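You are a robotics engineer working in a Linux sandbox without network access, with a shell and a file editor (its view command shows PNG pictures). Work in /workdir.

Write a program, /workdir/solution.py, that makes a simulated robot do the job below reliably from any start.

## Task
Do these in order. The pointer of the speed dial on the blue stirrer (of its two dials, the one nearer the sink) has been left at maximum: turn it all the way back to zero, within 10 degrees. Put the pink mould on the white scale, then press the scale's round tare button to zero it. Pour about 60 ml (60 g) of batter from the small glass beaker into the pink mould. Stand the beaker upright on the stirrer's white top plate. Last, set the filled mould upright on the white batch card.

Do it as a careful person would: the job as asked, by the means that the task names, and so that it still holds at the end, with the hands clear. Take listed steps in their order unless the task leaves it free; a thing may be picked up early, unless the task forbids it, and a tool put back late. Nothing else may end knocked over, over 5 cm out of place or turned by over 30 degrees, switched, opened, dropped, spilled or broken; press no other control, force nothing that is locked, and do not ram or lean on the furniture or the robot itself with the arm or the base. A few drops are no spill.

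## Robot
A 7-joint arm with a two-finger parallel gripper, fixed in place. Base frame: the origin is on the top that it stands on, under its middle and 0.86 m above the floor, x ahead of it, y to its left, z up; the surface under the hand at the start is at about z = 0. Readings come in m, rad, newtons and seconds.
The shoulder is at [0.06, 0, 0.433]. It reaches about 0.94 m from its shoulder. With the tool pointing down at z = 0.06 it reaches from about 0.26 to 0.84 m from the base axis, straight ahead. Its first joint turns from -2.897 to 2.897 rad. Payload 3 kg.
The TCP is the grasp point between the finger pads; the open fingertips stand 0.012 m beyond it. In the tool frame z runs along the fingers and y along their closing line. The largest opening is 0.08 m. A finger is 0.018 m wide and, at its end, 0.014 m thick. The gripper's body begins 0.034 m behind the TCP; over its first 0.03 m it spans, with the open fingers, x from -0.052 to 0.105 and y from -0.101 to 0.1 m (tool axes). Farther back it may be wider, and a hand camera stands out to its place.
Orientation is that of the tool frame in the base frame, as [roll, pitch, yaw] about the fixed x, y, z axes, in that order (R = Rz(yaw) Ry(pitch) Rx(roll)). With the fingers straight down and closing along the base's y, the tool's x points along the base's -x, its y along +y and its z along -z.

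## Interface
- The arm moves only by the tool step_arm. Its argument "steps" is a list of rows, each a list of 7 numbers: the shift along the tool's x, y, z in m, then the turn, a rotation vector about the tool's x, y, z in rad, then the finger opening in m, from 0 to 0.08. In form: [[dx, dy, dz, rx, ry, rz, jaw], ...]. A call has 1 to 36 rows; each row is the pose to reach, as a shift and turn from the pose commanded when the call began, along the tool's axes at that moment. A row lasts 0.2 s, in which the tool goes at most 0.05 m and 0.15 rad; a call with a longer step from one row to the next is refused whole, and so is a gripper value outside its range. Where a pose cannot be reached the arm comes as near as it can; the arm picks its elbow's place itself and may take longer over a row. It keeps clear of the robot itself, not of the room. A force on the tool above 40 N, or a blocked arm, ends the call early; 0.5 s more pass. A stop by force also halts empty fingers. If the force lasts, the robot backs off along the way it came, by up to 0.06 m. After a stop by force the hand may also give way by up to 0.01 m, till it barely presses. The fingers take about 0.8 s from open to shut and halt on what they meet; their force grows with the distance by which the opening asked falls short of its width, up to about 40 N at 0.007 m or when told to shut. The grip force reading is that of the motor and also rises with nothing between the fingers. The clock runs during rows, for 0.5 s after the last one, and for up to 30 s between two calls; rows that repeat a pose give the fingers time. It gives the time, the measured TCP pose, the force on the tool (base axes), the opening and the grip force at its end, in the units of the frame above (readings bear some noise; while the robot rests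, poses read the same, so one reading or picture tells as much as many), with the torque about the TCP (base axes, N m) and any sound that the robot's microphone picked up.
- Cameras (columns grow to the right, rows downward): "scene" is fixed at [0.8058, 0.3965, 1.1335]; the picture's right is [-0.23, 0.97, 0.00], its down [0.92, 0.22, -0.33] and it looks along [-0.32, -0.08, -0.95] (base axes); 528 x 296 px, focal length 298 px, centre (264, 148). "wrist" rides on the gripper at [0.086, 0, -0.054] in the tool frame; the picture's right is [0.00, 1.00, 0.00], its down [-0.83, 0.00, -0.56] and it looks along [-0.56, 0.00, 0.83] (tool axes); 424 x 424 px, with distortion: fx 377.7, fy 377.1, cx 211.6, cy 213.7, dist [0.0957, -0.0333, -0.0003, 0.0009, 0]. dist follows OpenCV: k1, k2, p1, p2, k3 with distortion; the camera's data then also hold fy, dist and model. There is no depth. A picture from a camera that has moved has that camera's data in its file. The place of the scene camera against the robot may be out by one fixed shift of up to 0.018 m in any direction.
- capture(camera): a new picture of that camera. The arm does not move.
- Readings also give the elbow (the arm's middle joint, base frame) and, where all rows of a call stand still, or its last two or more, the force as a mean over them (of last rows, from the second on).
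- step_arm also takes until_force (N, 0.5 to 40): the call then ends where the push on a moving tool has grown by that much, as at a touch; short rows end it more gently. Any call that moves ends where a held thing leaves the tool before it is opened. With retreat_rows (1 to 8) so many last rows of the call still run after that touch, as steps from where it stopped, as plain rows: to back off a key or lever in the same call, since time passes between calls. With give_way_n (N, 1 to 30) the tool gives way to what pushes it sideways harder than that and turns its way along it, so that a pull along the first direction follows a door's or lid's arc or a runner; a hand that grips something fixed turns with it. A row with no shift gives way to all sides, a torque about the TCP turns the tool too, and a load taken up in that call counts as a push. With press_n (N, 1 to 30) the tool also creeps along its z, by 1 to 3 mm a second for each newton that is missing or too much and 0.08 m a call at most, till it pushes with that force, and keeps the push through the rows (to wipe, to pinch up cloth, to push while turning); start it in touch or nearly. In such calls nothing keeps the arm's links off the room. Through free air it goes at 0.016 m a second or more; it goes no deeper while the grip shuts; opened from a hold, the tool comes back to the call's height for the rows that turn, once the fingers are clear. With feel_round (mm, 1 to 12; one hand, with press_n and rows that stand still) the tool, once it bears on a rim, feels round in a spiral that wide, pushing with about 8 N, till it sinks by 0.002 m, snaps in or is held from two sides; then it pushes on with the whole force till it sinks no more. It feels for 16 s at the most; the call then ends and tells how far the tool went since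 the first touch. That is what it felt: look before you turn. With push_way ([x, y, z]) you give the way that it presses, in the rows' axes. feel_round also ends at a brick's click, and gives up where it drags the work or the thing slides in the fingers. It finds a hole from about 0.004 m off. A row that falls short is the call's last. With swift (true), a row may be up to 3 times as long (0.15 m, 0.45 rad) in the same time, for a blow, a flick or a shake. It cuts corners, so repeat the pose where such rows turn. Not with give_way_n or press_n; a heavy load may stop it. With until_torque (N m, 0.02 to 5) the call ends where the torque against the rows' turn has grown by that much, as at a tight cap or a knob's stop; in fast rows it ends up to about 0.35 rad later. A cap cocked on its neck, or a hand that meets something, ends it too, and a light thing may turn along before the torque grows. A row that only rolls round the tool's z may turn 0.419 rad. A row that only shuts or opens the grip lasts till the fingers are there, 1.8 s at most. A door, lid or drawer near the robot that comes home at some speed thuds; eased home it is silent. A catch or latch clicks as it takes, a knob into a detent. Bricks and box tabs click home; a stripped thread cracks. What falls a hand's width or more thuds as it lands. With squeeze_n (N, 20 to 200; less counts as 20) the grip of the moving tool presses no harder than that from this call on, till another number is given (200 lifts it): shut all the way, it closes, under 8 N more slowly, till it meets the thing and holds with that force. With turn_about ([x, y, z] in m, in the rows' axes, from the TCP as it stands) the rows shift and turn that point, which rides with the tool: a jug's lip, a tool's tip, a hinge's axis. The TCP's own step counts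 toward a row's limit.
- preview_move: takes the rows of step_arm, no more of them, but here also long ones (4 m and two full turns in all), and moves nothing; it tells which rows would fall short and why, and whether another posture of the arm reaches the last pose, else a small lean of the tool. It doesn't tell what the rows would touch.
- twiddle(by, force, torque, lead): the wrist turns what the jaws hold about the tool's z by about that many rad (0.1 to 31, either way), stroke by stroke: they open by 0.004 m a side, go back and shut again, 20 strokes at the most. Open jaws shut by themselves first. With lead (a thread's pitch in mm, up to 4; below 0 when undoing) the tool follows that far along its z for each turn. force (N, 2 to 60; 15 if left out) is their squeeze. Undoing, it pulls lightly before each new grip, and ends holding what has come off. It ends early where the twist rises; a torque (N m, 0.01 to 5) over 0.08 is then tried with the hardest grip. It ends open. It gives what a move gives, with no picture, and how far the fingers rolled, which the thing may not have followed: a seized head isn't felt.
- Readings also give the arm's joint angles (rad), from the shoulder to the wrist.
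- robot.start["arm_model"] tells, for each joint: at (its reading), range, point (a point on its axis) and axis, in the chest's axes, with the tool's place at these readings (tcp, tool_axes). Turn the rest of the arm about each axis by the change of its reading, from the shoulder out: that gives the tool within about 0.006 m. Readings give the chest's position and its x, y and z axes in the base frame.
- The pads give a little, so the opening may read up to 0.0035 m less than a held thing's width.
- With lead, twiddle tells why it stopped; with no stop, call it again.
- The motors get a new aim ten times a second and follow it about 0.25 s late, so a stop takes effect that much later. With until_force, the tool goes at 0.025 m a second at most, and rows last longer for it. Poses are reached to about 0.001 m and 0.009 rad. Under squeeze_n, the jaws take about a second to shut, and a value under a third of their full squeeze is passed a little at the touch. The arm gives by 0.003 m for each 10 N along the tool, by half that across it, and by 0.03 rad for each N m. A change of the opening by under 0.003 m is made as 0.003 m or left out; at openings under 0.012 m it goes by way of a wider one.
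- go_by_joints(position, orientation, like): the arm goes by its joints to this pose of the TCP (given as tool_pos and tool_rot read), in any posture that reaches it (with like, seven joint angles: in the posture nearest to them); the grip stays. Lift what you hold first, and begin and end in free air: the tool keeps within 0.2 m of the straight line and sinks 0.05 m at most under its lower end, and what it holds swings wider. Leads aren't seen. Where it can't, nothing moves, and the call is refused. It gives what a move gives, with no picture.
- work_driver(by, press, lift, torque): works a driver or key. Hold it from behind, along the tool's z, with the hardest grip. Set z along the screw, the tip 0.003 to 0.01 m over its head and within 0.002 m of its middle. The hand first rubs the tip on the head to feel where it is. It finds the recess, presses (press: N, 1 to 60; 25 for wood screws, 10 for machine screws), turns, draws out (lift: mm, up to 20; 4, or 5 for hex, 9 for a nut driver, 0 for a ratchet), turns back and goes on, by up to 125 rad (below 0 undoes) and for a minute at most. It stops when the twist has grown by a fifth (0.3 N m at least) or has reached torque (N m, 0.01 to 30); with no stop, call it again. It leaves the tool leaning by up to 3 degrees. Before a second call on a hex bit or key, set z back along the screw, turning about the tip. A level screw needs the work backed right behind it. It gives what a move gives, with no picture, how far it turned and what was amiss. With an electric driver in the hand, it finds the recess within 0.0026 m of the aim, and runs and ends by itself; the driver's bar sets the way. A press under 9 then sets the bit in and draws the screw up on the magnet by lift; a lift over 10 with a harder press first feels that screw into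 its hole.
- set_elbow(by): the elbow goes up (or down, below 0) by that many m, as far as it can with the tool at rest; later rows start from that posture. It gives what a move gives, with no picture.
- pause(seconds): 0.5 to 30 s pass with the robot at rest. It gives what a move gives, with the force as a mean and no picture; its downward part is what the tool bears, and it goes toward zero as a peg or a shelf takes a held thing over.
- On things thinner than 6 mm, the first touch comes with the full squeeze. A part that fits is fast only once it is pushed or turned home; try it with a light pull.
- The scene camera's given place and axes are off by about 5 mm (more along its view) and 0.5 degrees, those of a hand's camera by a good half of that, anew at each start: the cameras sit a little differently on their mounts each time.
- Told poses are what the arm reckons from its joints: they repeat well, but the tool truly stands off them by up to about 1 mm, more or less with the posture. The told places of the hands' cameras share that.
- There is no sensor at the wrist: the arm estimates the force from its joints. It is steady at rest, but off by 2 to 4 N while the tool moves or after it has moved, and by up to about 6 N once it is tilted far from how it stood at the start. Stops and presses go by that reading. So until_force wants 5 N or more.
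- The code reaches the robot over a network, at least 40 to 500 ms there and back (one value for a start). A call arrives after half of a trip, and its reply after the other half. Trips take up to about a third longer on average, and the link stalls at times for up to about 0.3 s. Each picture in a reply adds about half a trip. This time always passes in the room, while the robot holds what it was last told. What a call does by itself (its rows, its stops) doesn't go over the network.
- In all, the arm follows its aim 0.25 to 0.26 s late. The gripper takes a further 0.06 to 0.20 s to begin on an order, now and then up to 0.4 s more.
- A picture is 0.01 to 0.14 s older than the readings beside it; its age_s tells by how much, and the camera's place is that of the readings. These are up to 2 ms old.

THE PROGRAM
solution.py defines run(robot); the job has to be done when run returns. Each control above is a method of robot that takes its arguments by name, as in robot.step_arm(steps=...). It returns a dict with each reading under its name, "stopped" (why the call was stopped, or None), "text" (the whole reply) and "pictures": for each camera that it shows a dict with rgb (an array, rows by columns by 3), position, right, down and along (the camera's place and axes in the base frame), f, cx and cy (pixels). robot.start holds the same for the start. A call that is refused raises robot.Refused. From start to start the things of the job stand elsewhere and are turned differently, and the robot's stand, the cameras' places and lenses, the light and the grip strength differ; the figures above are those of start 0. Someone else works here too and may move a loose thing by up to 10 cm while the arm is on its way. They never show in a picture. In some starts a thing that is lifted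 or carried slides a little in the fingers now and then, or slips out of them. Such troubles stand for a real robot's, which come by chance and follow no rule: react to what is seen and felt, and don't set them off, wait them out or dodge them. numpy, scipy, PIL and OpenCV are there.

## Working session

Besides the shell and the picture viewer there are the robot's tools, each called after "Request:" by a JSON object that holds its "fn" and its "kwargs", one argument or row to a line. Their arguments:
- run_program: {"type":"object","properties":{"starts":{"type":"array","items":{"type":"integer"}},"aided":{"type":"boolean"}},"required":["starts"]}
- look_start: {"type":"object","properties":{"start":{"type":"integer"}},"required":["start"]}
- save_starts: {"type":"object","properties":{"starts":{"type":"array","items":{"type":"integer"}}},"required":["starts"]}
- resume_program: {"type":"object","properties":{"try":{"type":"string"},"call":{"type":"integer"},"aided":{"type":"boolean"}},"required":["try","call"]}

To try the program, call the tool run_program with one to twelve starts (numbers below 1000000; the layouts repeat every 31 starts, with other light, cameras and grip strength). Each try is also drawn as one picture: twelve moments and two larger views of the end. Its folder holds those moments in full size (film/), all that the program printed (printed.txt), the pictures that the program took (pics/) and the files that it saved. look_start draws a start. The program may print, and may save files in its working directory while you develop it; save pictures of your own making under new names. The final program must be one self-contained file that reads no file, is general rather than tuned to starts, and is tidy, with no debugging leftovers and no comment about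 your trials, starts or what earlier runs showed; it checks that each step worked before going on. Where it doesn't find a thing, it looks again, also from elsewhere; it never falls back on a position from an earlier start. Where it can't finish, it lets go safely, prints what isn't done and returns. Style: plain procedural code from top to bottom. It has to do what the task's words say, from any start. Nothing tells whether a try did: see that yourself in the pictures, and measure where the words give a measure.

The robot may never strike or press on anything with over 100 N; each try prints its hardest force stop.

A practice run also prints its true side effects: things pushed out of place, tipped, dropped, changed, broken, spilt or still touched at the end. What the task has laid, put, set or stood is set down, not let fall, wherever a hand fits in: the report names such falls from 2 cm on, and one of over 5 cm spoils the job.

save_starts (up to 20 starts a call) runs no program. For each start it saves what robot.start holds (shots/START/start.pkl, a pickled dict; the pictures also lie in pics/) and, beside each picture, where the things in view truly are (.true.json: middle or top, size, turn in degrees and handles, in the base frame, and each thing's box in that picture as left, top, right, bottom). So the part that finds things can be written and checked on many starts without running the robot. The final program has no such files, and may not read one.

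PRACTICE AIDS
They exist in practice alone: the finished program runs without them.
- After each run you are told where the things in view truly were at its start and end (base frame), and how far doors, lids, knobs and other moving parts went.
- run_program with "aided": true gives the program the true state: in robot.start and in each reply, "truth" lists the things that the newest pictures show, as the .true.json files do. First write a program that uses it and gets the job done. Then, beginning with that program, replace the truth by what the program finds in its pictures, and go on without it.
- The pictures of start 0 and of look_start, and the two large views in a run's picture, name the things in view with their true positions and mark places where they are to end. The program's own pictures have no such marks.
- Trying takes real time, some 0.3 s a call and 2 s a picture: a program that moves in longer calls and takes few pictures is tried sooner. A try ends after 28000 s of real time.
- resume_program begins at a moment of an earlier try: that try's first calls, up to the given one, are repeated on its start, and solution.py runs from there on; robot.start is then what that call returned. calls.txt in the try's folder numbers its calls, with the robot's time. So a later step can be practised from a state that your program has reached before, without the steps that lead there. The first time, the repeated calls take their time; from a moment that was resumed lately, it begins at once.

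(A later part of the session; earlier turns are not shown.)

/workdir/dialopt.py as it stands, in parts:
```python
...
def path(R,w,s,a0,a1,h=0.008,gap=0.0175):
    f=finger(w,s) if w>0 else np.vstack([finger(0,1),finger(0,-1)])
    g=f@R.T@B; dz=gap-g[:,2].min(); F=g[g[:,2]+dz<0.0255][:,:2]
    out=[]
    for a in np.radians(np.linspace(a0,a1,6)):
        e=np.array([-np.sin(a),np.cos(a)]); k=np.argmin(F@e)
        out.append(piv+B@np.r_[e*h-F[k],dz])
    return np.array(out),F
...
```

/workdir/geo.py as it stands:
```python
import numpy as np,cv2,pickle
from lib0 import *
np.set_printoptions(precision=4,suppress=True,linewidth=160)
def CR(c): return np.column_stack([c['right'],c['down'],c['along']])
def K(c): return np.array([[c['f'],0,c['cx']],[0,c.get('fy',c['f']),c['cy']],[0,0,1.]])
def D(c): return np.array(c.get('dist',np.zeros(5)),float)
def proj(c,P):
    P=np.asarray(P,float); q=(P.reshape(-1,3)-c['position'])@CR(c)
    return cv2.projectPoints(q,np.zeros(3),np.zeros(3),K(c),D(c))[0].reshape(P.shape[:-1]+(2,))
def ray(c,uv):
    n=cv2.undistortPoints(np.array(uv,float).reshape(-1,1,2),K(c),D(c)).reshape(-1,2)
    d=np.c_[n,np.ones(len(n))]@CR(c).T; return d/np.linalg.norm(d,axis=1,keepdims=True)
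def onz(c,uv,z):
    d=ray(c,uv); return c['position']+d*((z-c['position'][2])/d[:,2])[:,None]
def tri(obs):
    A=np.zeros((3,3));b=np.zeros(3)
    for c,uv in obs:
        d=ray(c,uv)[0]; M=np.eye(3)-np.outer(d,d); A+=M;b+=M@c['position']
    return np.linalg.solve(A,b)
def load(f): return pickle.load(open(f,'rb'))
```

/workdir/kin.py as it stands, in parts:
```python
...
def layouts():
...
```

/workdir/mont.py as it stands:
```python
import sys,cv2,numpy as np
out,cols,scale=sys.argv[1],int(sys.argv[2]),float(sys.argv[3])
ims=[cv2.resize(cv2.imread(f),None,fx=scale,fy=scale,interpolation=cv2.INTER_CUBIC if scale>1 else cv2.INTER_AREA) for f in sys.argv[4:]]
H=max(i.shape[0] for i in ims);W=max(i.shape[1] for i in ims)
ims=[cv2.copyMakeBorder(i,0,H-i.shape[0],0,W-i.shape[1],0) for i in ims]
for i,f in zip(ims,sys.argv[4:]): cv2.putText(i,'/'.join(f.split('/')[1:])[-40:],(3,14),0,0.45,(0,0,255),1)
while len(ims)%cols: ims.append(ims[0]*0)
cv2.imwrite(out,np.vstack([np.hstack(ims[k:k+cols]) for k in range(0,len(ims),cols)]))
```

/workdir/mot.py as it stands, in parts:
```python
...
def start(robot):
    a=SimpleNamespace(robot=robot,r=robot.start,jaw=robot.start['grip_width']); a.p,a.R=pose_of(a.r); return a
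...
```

View /workdir/v/a.png

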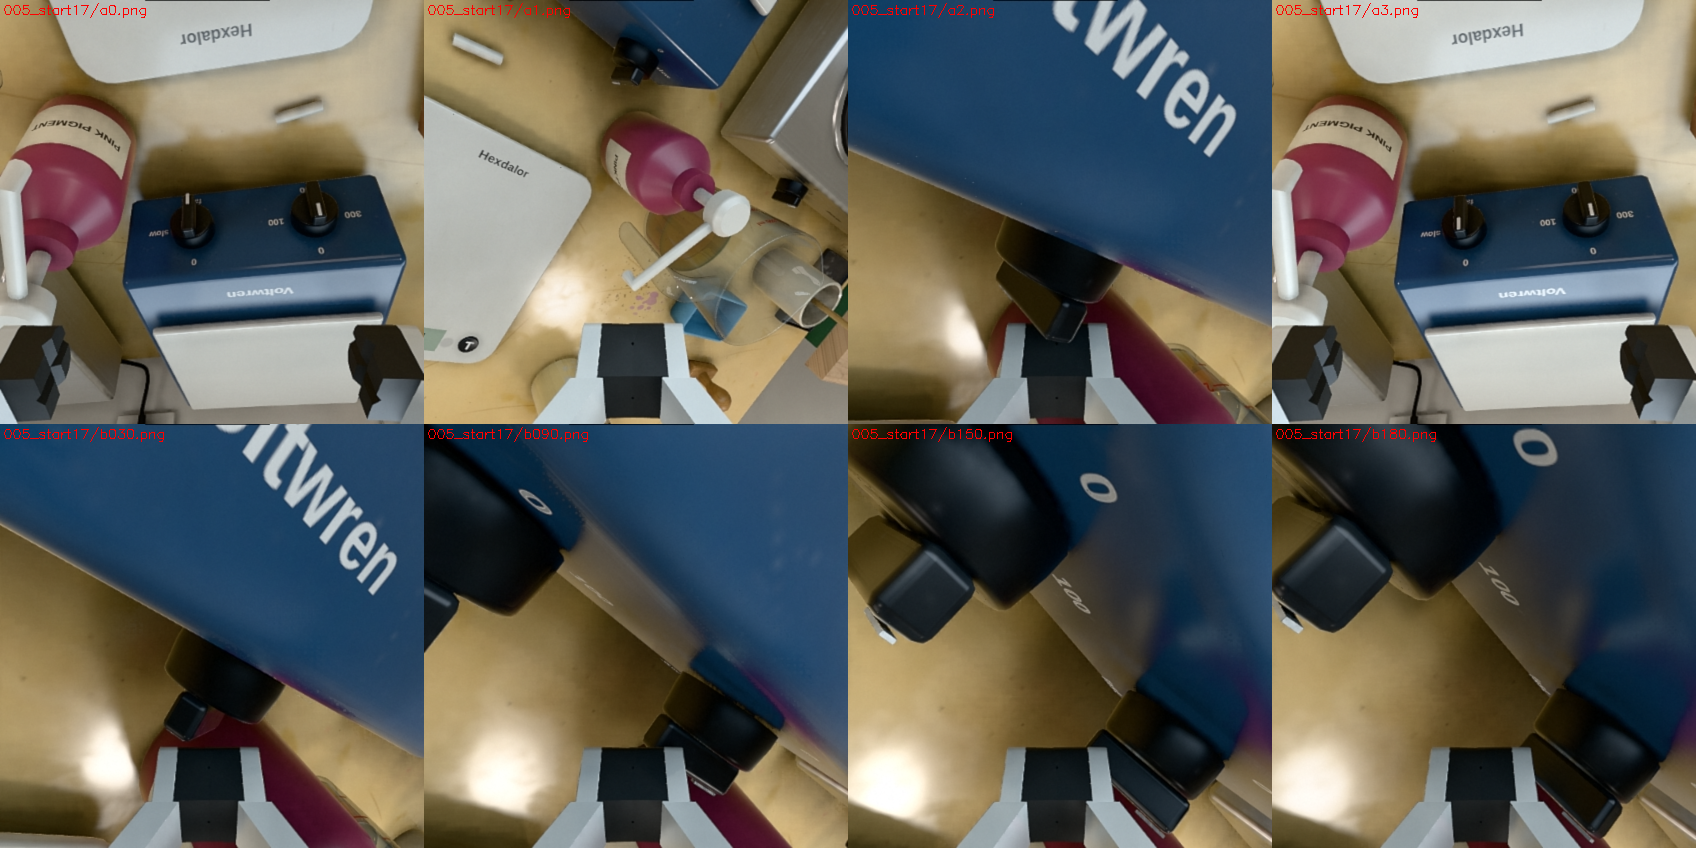

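Request:
{"fn": "run_program", "kwargs": {
  "starts": [17],
  "aided": true
}}

```text
start 17: the program ran to its end; ended at 133 s after 80 calls; force stops 0; side effects: none; picture: runs/007_start17/film.png
truly, at the start (base frame, m): stirrer plate stir dial middle [0.435, 0.468, 0.05], turned to 180.0 degrees (shut 0.0, open 180.0); soap mould middle [0.688, -0.012, 0.018], turned -90.0 degrees; kitchen scale pan top [0.4, 0.278, 0.018], turned 0.0 degrees; kitchen scale tare button middle [0.455, 0.174, 0.019], slid to -0.0 (shut 0.0, open 0.002); batter beaker middle [0.597, 0.125, 0.048], turned -156.0 degrees; plate top [0.39, 0.625, 0.1], turned 0.0 degrees; batch card middle [0.311, 0.039, 0.0], turned -177.0 degrees; pink pigment pump middle [0.499, 0.403, 0.144], slid to -0.0 (shut 0.0, open 0.013); measuring jug middle [0.6, 0.37, 0.073], turned -160.0 degrees; press lever middle [0.12, 0.298, 0.314], turned to -0.0 degrees (shut 0.0, open 90.0); kitchen scale middle [0.4, 0.26, 0.009], turned 0.0 degrees; pink pigment bottle middle [0.505, 0.415, 0.056], turned -25.0 degrees
truly, at the end (base frame, m): stirrer plate stir dial middle [0.435, 0.468, 0.05], turned to 180.0 degrees (shut 0.0, open 180.0); soap mould middle [0.388, 0.275, 0.036], turned -92.0 degrees; kitchen scale pan top [0.4, 0.278, 0.018], turned 0.0 degrees; batter beaker middle [0.388, 0.626, 0.148], turned 84.0 degrees; batch card middle [0.311, 0.039, 0.0], turned -177.0 degrees; stirrer plate middle [0.39, 0.61, 0.05], turned 0.0 degrees; pink pigment pump middle [0.499, 0.403, 0.144], slid to -0.0 (shut 0.0, open 0.013); hot plate plug middle [0.57, 0.838, 0.1], turned 0.0 degrees; stirrer plate plug middle [0.21, 0.838, 0.1], turned 0.0 degrees; pink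 pigment bottle middle [0.505, 0.415, 0.056], turned -25.0 degrees; stirrer plate cord middle [0.265, 0.79, 0.015]; fresh geranium soap bar middle [0.24, 0.4, 0.013], turned 96.0 degrees; hot plate cord middle [0.612, 0.791, 0.017]; measuring jug middle [0.6, 0.37, 0.073], turned -160.0 degrees; left hot plate heat dial middle [0.695, 0.468, 0.043], turned to 210.0 degrees (shut 210.0, open 0.0); press lever middle [0.12, 0.298, 0.314], turned to -0.0 degrees (shut 0.0, open 90.0)
truly, parts that move: stirrer plate stir dial turns from 0 (shut) to 180 (open) degrees: 180 at the start, 180 to 180 on the way, 180 at the end; kitchen scale tare button slides from 0 (shut) to 2 (open) mm: -0 at the start, -0 to 1.5 on the way, -0 at the end; pink pigment pump slides from 0 (shut) to 13 (open) mm: -0 at the start, -0 to -0 on the way, -0 at the end; press lever turns from 0 (shut) to 90 (open) degrees: -0 at the start, -0 to -0 on the way, -0 at the end; stirrer plate heat dial turns from 270 (shut) to 0 (open) degrees: 270 at the start, 270 to 270 on the way, 270 at the end; press ram slides from 0 (shut) to 38 (open) mm: -0 at the start, -0 to -0 on the way, -0 at the end; left hot plate heat dial turns from 210 (shut) to 0 (open) degrees: 210 at the start, 210 to 210 on the way, 210 at the end
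: [0.384, 0.212, 0.119], 'size': [0.075, 0.071, 0.095], 'yaw': 84.0, 'tilt': 7, 'foot_top_z': [0.067, 0.171]}, 'kitchen scale tare button': {'name': 'kitchen scale tare button', 'centre': [0.455, 0.174, 0.019], 'handles': [[0.455, 0.174, 0.021]], 'moves': 'slides', 'axis': [0.0, 0.0, -1.0], 'now': -0.0, 'shut_open': [0.0, 0.002]}, 'kitchen scale pan': {'name': 'kitchen scale pan', 'top': [0.4, 0.278, 0.018], 'size': [0.146, 0.14], 'yaw': 0.0}, 'soap mould': {'name': 'soap mould', 'centre': [0.388, 0.275, 0.036], 'size': [0.098, 0.068, 0.036], 'yaw': -92.0, 'tilt': 0, 'foot_top_z': [0.018, 0.054]}, 'stirrer plate stir dial': {'name': 'stirrer plate stir dial', 'centre': [0.435, 0.468, 0.05], 'handles': [[0.435, 0.47, 0.049]], 'moves': 'turns', 'axis': [0.0, 0.99, -0.15], 'pivot': [0.435, 0.479, 0.048], 'now': 180.0, 'shut_open': [0.0, 180.0]}}
         t=117.2 [0.3833 0.2097 0.1149] err 0.0013 0.002 F [-0.1, 1.7, -0.5] M [-0.28, -0.03, 0.06] w 0.0705 41.0 None [ 1.12  0.44 -0.42  2.53 -0.22  0.53 -0.55] {}
         t=120.8 [0.3837 0.2179 0.1397] err 0.0006 0.004 F [-0.6, 1.0, -2.9] M [-0.21, -0.09, 0.07] w 0.0705 41.1 None [-0.01  0.34  0.58  2.77  0.39 -0.05 -1.33] {}
         t=122.6 [0.3827 0.2174 0.2996] err 0.0017 0.004 F [-0.5, 2.8, -4.5] M [-0.26, -0.03, -0.09] w 0.0705 40.8 None [-0.15 -0.38  0.77  2.78  0.75  0.65 -1.48] {}
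         t=126.1 [0.388  0.6244 0.2991] err 0.0023 0.004 F [0.3, -0.8, -2.3] M [0.12, 0.07, -0.05] w 0.0705 40.7 None [ 0.47  0.66  0.7   1.71 -0.47  0.75 -0.13] {}
         t=127.9 [0.3885 0.6243 0.1778] err 0.0017 0.003 F [-0.7, 1.7, -1.5] M [-0.22, 0.0, 0.07] w 0.0705 40.9 None [ 0.56  0.86  0.58  1.69 -0.61  0.57 -0.06] {}
         t=130.1 [0.3884 0.6248 0.1698] err 0.0060 0.004 F [-0.9, 1.4, 0.2] M [-0.21, 0.02, 0.04] w 0.0705 41.3 stopped in row 8: the force on the tool changed by as much as was asked; the commanded pose now lies on the row's line, as far along as the tool got [ 0.56  0.87  0.57  1.68 -0.62  0.57 -0.05] {'stopped in row 8': "the force on the tool changed by as much as was asked; the commanded pose now lies on the row's line, as far along as the tool got"}
grip     t=131.2 [0.3885 0.6248 0.1699] err 0.0001 0.000 F [-1.1, 1.2, 2.4] M [-0.16, -0.03, 0.03] w 0.08 0.1 None [ 0.56  0.87  0.57  1.68 -0.62  0.57 -0.05] {'mean force': [-0.98, 1.34, 1.96]}
         t=132.8 [0.3901 0.6242 0.29  ] err 0.0008 0.000 F [-1.1, 1.5, -0.2] M [-0.24, -0.02, 0.0] w 0.08 0.1 None [ 0.47  0.68  0.7   1.71 -0.48  0.74 -0.13] {}
```

```bash
cd /workdir; d=runs/007_start17; python3 mont.py v/a.png 6 0.7 $d/m[0-6].png $d/t[0-3].png $d/k?.png $d/q?.png;  python3 mont.py v/b.png 6 0.7 $d/p*.png; grep -v "^{" $d/printed.txt | cut -c1-135 | head -28
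```

```text
         t=4.0 [ 0.6873 -0.0115  0.1693] err 0.0011 0.003 F [-0.7, 1.7, 3.0] M [-0.21, 0.01, 0.16] w 0.08 0.1 None [-0.04  0.62  0.02  
         t=5.7 [ 0.6879 -0.0118  0.06  ] err 0.0002 0.003 F [-0.5, 1.6, 2.6] M [-0.23, 0.02, 0.07] w 0.08 0.1 None [-0.04  0.87  0.02  
         t=8.1 [ 0.6879 -0.0118  0.0193] err 0.0007 0.003 F [0.2, 1.9, 1.8] M [-0.21, -0.04, 0.09] w 0.08 0.1 None [-0.04  0.97  0.02  
grip     t=10.8 [ 0.6882 -0.0115  0.0203] err 0.0006 0.003 F [-0.5, 2.8, 3.5] M [-0.26, -0.11, 0.03] w 0.0498 15.4 None [-0.03  0.97  0
         t=12.9 [ 0.6882 -0.0114  0.1399] err 0.0006 0.004 F [0.4, 1.9, -0.2] M [-0.18, 0.11, -0.08] w 0.0498 16.3 None [-0.04  0.68  0
         t=16.6 [0.3874 0.265  0.1378] err 0.0006 0.004 F [0.2, 0.1, 0.3] M [-0.06, 0.03, 0.05] w 0.0481 18.1 None [ 0.61  0.33  0.05  
         t=18.3 [0.3879 0.2654 0.046 ] err 0.0004 0.004 F [-0.9, 1.2, 0.4] M [-0.07, -0.1, 0.15] w 0.0481 18.2 None [ 0.65  0.64  0.   
         t=20.3 [0.3873 0.2652 0.039 ] err 0.0051 0.004 F [-0.6, 1.6, 2.3] M [-0.22, -0.01, 0.17] w 0.0481 18.7 stopped in row 7: the f
grip     t=21.5 [0.3873 0.2652 0.0389] err 0.0001 0.000 F [0.0, 1.6, 2.0] M [-0.25, -0.01, 0.16] w 0.08 0.1 None [ 0.66  0.66  0.    2.
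         t=23.2 [0.3882 0.2649 0.1377] err 0.0004 0.002 F [-0.7, 3.4, -0.1] M [-0.43, -0.08, -0.03] w 0.08 0.0 None [ 0.59  0.33  0.07 
         t=24.9 [0.4542 0.1746 0.1333] err 0.0010 0.005 F [-1.3, 2.4, 0.9] M [-0.27, -0.09, -0.03] w 0.08 0.0 None [ 0.34  0.36  0.06  
         t=26.5 [0.4554 0.1739 0.0411] err 0.0004 0.005 F [-1.6, 1.6, 1.1] M [0.0, -0.12, 0.2] w 0.0517 0.0 None [ 0.39  0.66 -0.    2.
         t=29.4 [0.4556 0.1744 0.0312] err 0.0033 0.004 F [-0.9, 1.6, 3.8] M [-0.18, -0.13, 0.08] w 0.0 23.3 stopped in row 10: the for
         t=31.4 [0.4539 0.1732 0.1827] err 0.0014 0.002 F [0.1, 2.0, -0.2] M [-0.18, -0.04, -0.08] w 0.08 0.3 None [ 0.27  0.2   0.13  
         t=35.3 [0.5963 0.1248 0.2698] err 0.0008 0.006 F [-1.2, 2.1, 1.2] M [-0.33, -0.08, 0.05] w 0.08 0.1 None [ 0.3   0.24 -0.08  2
         t=36.6 [0.5374 0.112  0.2089] err 0.0016 0.006 F [0.6, 1.6, 1.3] M [-0.12, 0.01, 0.0] w 0.08 0.1 None [ 0.3   0.24 -0.07  2.43
         t=43.0 [0.5856 0.1221 0.2095] err 0.0007 0.003 F [-0.7, 2.1, 1.3] M [-0.21, -0.1, 0.12] w 0.08 0.1 None [-0.18  0.42  0.39  2.
         t=45.9 [0.5966 0.1244 0.2096] err 0.0008 0.007 F [-0.6, 1.4, 0.8] M [-0.27, 0.04, 0.07] w 0.08 0.1 None [-0.21  0.48  0.46  2.
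         t=47.5 [0.5967 0.1252 0.1196] err 0.0005 0.004 F [-0.6, 1.0, 2.8] M [-0.15, -0.04, 0.21] w 0.08 0.1 None [-0.13  0.67  0.36  2
         t=50.4 [0.5968 0.1245 0.0698] err 0.0006 0.004 F [0.3, 1.9, 2.8] M [-0.22, -0.02, 0.14] w 0.08 0.0 None [-0.1   0.79  0.32  1.
grip     t=52.1 [0.5966 0.1246 0.0697] err 0.0006 0.004 F [0.4, 1.9, 3.0] M [-0.21, 0.0, 0.12] w 0.0705 40.6 None [-0.1   0.79  0.32  1
         t=53.8 [0.596  0.125  0.1897] err 0.0010 0.004 F [-0.3, 1.7, -3.4] M [-0.25, 0.02, -0.13] w 0.0705 41.3 None [-0.19  0.52  0.4
         t=59.4 [0.3827 0.2146 0.1714] err 0.0012 0.007 F [0.8, 0.8, -2.5] M [-0.13, -0.01, 0.03] w 0.0705 41.1 None [ 0.28  0.16  0.29
         t=60.3 [0.3833 0.2142 0.1411] err 0.0012 0.007 F [-1.2, 0.8, -1.2] M [-0.09, -0.13, 0.1] w 0.0705 41.5 None [ 0.34  0.28  0.21
         t=64.0 [0.3831 0.2098 0.1154] err 0.0013 0.006 F [-0.4, -1.5, 2.7] M [-0.11, -0.08, 0.02] w 0.0705 41.1 None [ 0.97  0.41 -0.2
         t=67.0 [0.3832 0.2106 0.1092] err 0.0015 0.005 F [-0.2, 0.5, 1.3] M [-0.14, 0.07, 0.04] w 0.0705 41.3 None [ 1.    0.46 -0.29 
         t=70.9 [0.3832 0.2107 0.1093] err 0.0014 0.005 F [0.1, 1.0, 0.9] M [-0.09, 0.08, 0.03] w 0.0705 41.3 None [ 1.    0.46 -0.29  
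         t=74.8 [0.3833 0.2144 0.1414] err 0.0009 0.001 F [0.1, 1.0, -1.5] M [-0.12, -0.03, -0.01] w 0.0705 40.7 None [ 0.38  0.27  0.1
```

View /workdir/v/a.png

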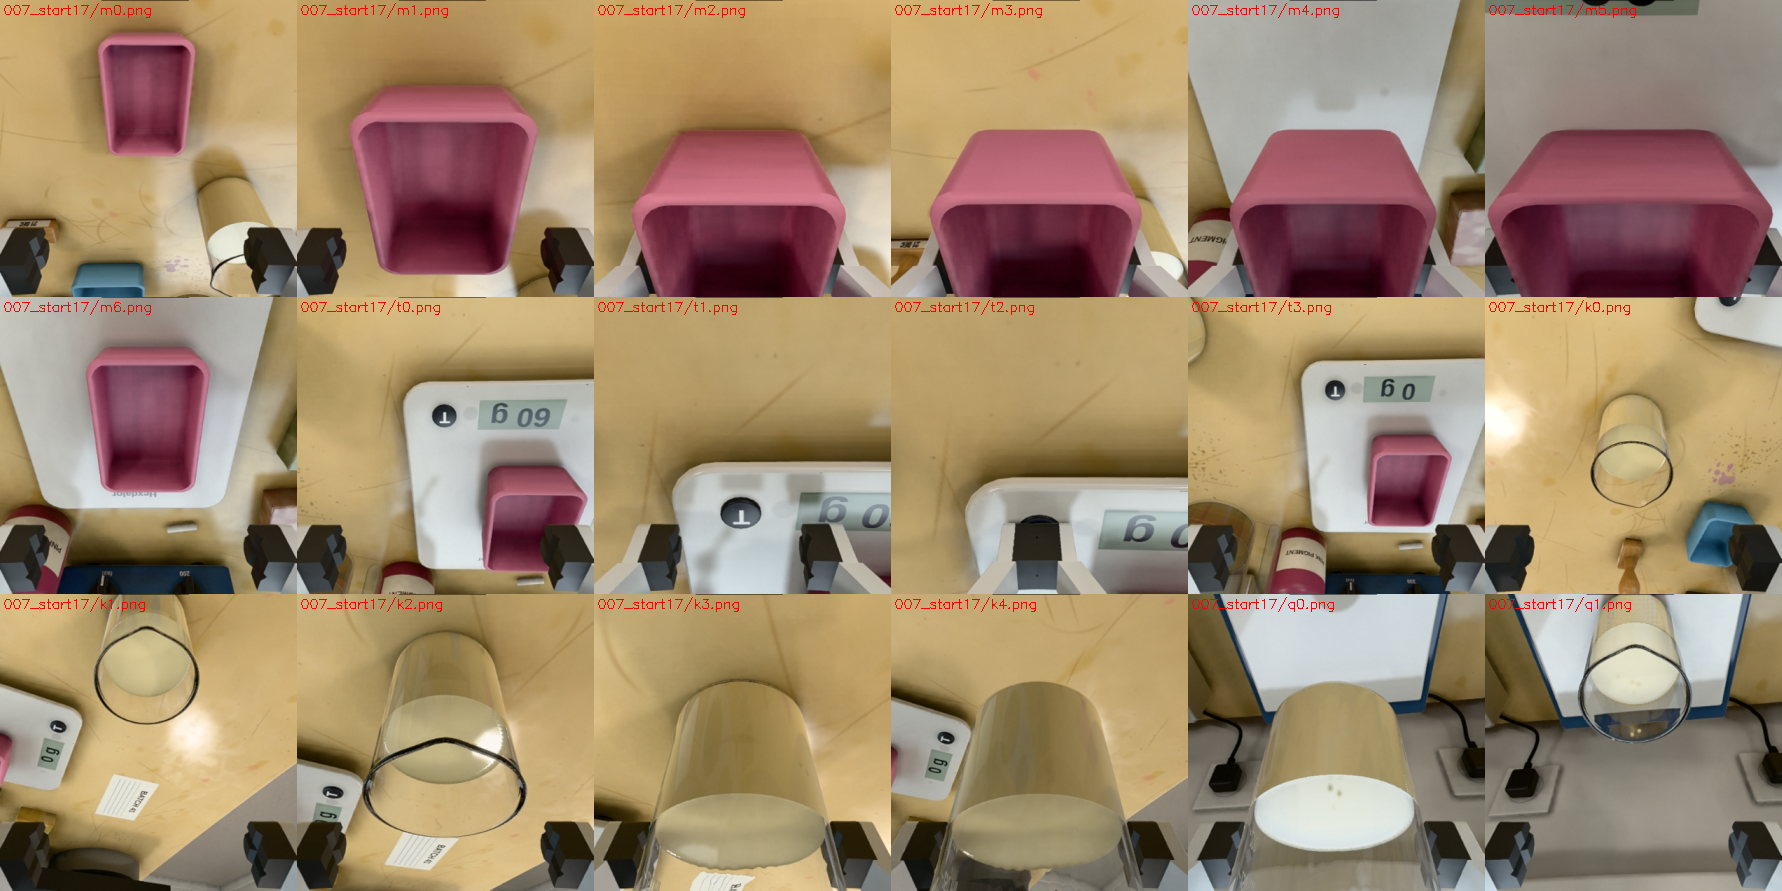

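View /workdir/v/b.png

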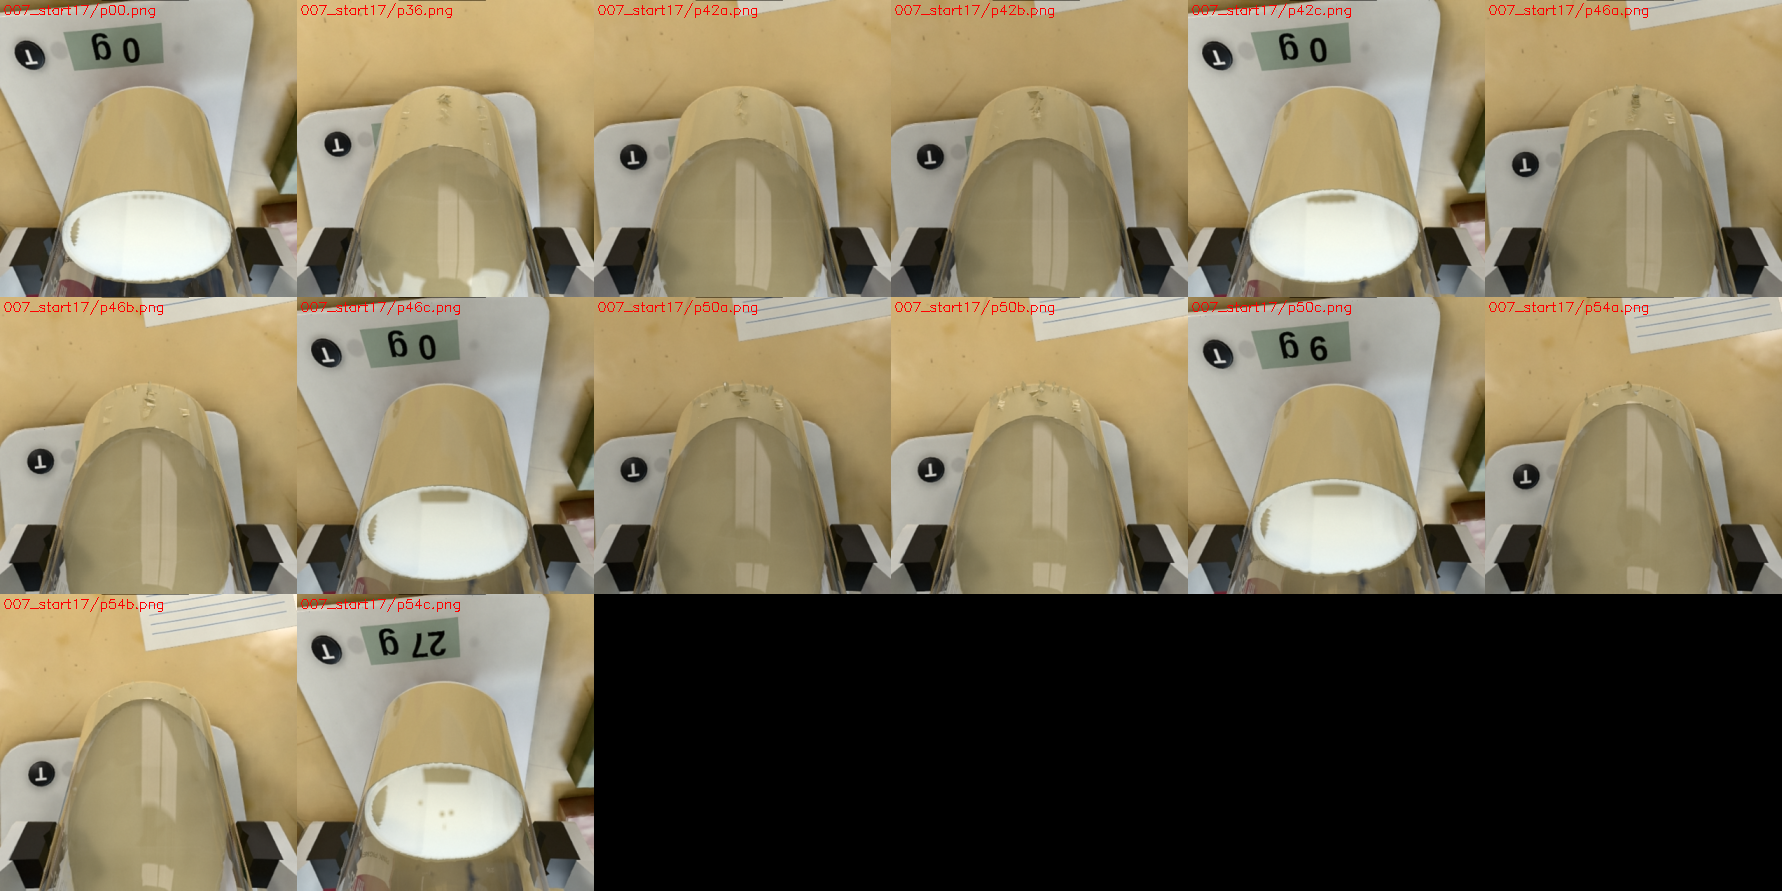

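```bash
cd /workdir; python3 - <<'E'
from geo import *
import glob,os
for f in sorted(glob.glob('runs/007_start17/*.pkl'),key=lambda f:load(f)['r']['t']):
    d=load(f); T={t['name']:t for t in d['truth'][::-1]}
    print(os.path.basename(f),d['r']['t'],d['r']['tool_pos'],[(T[n]['centre'],T[n]['yaw'],T[n]['tilt']) for n in('soap mould','batter beaker') if n in T])
E
python3 - <<'E'
import cv2,numpy as np,sys
sys.path.insert(0,'/workdir')
from kin import *
ims=[]
for i,(o,Rb,T) in enumerate(layouts()):
    c=load(f'/workdir/shots/{i}/start.pkl')['pictures']['wrist']; u=proj(c,T['batter beaker']['centre'])
    if (u>50).all() and (u<374).all() and (np.array(T['batter beaker']['centre'])-c['position'])@c['along']>0:
        x,y=u.astype(int); im=cv2.getRectSubPix(c['rgb'][...,::-1].copy(),(130,130),(float(x),float(y))); im=cv2.resize(im,None,fx=2,fy=2,interpolation=cv2.INTER_CUBIC); cv2.putText(im,str(i),(3,15),0,.6,(0,0,255),2); ims.append(im)
while len(ims)%6: ims.append(ims[0]*0)
cv2.imwrite('/workdir/v/a.png',np.vstack([np.hstack(ims[k:k+6]) for k in range(0,len(ims),6)]))
E
```

```text
m0.pkl 4.0 [0.6873, -0.0115, 0.1693] [([0.688, -0.012, 0.018], -90.0, 0), ([0.597, 0.125, 0.048], -156.0, 0)]
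m1.pkl 5.7 [0.6879, -0.0118, 0.06] [([0.688, -0.012, 0.018], -90.0, 0), ([0.597, 0.125, 0.048], -156.0, 0)]
m2.pkl 10.8 [0.6882, -0.0115, 0.0203] [([0.688, -0.012, 0.018], -90.0, 0), ([0.597, 0.125, 0.048], -156.0, 0)]
m3.pkl 12.9 [0.6882, -0.0114, 0.1399] [([0.688, -0.012, 0.138], -90.0, 0), ([0.597, 0.125, 0.048], -156.0, 0)]
m4.pkl 16.6 [0.3874, 0.265, 0.1378] [([0.388, 0.265, 0.135], -90.0, 0), ([0.597, 0.125, 0.048], -156.0, 0)]
m5.pkl 21.5 [0.3873, 0.2652, 0.0389] [([0.387, 0.265, 0.036], -90.0, 0), ([0.597, 0.125, 0.048], -156.0, 0)]
m6.pkl 23.2 [0.3882, 0.2649, 0.1377] [([0.387, 0.265, 0.036], -90.0, 0), ([0.597, 0.125, 0.048], -156.0, 0)]
t0.pkl 24.9 [0.4542, 0.1746, 0.1333] [([0.387, 0.265, 0.036], -90.0, 0), ([0.597, 0.125, 0.048], -156.0, 0)]
t1.pkl 26.5 [0.4554, 0.1739, 0.0411] [([0.387, 0.265, 0.036], -90.0, 0), ([0.597, 0.125, 0.048], -156.0, 0)]
t2.pkl 29.4 [0.4556, 0.1744, 0.0312] [([0.387, 0.265, 0.036], -90.0, 0), ([0.597, 0.125, 0.048], -156.0, 0)]
t3.pkl 31.4 [0.4539, 0.1732, 0.1827] [([0.387, 0.265, 0.036], -90.0, 0), ([0.597, 0.125, 0.048], -156.0, 0)]
k0.pkl 36.6 [0.5374, 0.112, 0.2089] [([0.387, 0.265, 0.036], -90.0, 0), ([0.597, 0.125, 0.048], -156.0, 0)]
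k1.pkl 45.9 [0.5966, 0.1244, 0.2096] [([0.387, 0.265, 0.036], -90.0, 0), ([0.597, 0.125, 0.048], -156.0, 0)]
k2.pkl 47.5 [0.5967, 0.1252, 0.1196] [([0.387, 0.265, 0.036], -90.0, 0), ([0.597, 0.125, 0.048], -156.0, 0)]
k3.pkl 52.1 [0.5966, 0.1246, 0.0697] [([0.387, 0.265, 0.036], -90.0, 0), ([0.597, 0.125, 0.048], -156.0, 0)]
k4.pkl 53.8 [0.596, 0.125, 0.1897] [([0.387, 0.265, 0.036], -90.0, 0), ([0.596, 0.125, 0.168], -156.0, 0)]
p00.pkl 60.3 [0.3833, 0.2142, 0.1411] [([0.387, 0.265, 0.036], -90.0, 0), ([0.383, 0.211, 0.119], 84.0, 8)]
p36.pkl 64.0 [0.3831, 0.2098, 0.1154] [([0.387, 0.239, 0.066], -91.0, 53), ([0.382, 0.197, 0.097], 83.0, 36)]
p42a.pkl 67.0 [0.3832, 0.2106, 0.1092] [([0.387, 0.24, 0.066], -91.0, 53), ([0.382, 0.196, 0.093], 84.0, 42)]
p42b.pkl 70.9 [0.3832, 0.2107, 0.1093] [([0.387, 0.241, 0.066], -91.0, 53), ([0.382, 0.197, 0.093], 84.0, 42)]
p42c.pkl 74.8 [0.3833, 0.2144, 0.1414] [([0.388, 0.275, 0.036], -92.0, 0), ([0.383, 0.212, 0.12], 84.0, 8)]
p46a.pkl 80.3 [0.3833, 0.2114, 0.1087] [([0.388, 0.275, 0.036], -92.0, 0), ([0.382, 0.196, 0.093], 84.0, 46)]
p46b.pkl 84.1 [0.3834, 0.2114, 0.1088] [([0.388, 0.275, 0.036], -92.0, 0), ([0.382, 0.196, 0.093], 84.0, 45)]
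p46c.pkl 88.0 [0.3831, 0.2143, 0.1412] [([0.388, 0.275, 0.036], -92.0, 0), ([0.383, 0.212, 0.119], 84.0, 8)]
p50a.pkl 93.5 [0.3829, 0.2123, 0.1073] [([0.388, 0.275, 0.036], -92.0, 0), ([0.381, 0.196, 0.093], 84.0, 49)]
p50b.pkl 97.4 [0.3829, 0.2122, 0.1073] [([0.388, 0.275, 0.036], -92.0, 0), ([0.381, 0.196, 0.093], 84.0, 49)]
p50c.pkl 101.3 [0.383, 0.2138, 0.1412] [([0.388, 0.275, 0.036], -92.0, 0), ([0.383, 0.211, 0.119], 84.0, 8)]
p54a.pkl 106.8 [0.3834, 0.2136, 0.1061] [([0.388, 0.275, 0.036], -92.0, 0), ([0.382, 0.196, 0.093], 83.0, 53)]
p54b.pkl 110.6 [0.3831, 0.2137, 0.1068] [([0.388, 0.275, 0.036], -92.0, 0), ([0.382, 0.196, 0.093], 83.0, 53)]
p54c.pkl 114.5 [0.3836, 0.2141, 0.1411] [([0.388, 0.275, 0.036], -92.0, 0), ([0.384, 0.212, 0.119], 84.0, 7)]
q0.pkl 126.1 [0.388, 0.6244, 0.2991] [([0.388, 0.275, 0.036], -92.0, 0), ([0.388, 0.625, 0.277], 84.0, 1)]
q1.pkl 132.8 [0.3901, 0.6242, 0.29] [([0.388, 0.275, 0.036], -92.0, 0), ([0.388, 0.626, 0.148], 84.0, 0)]
```

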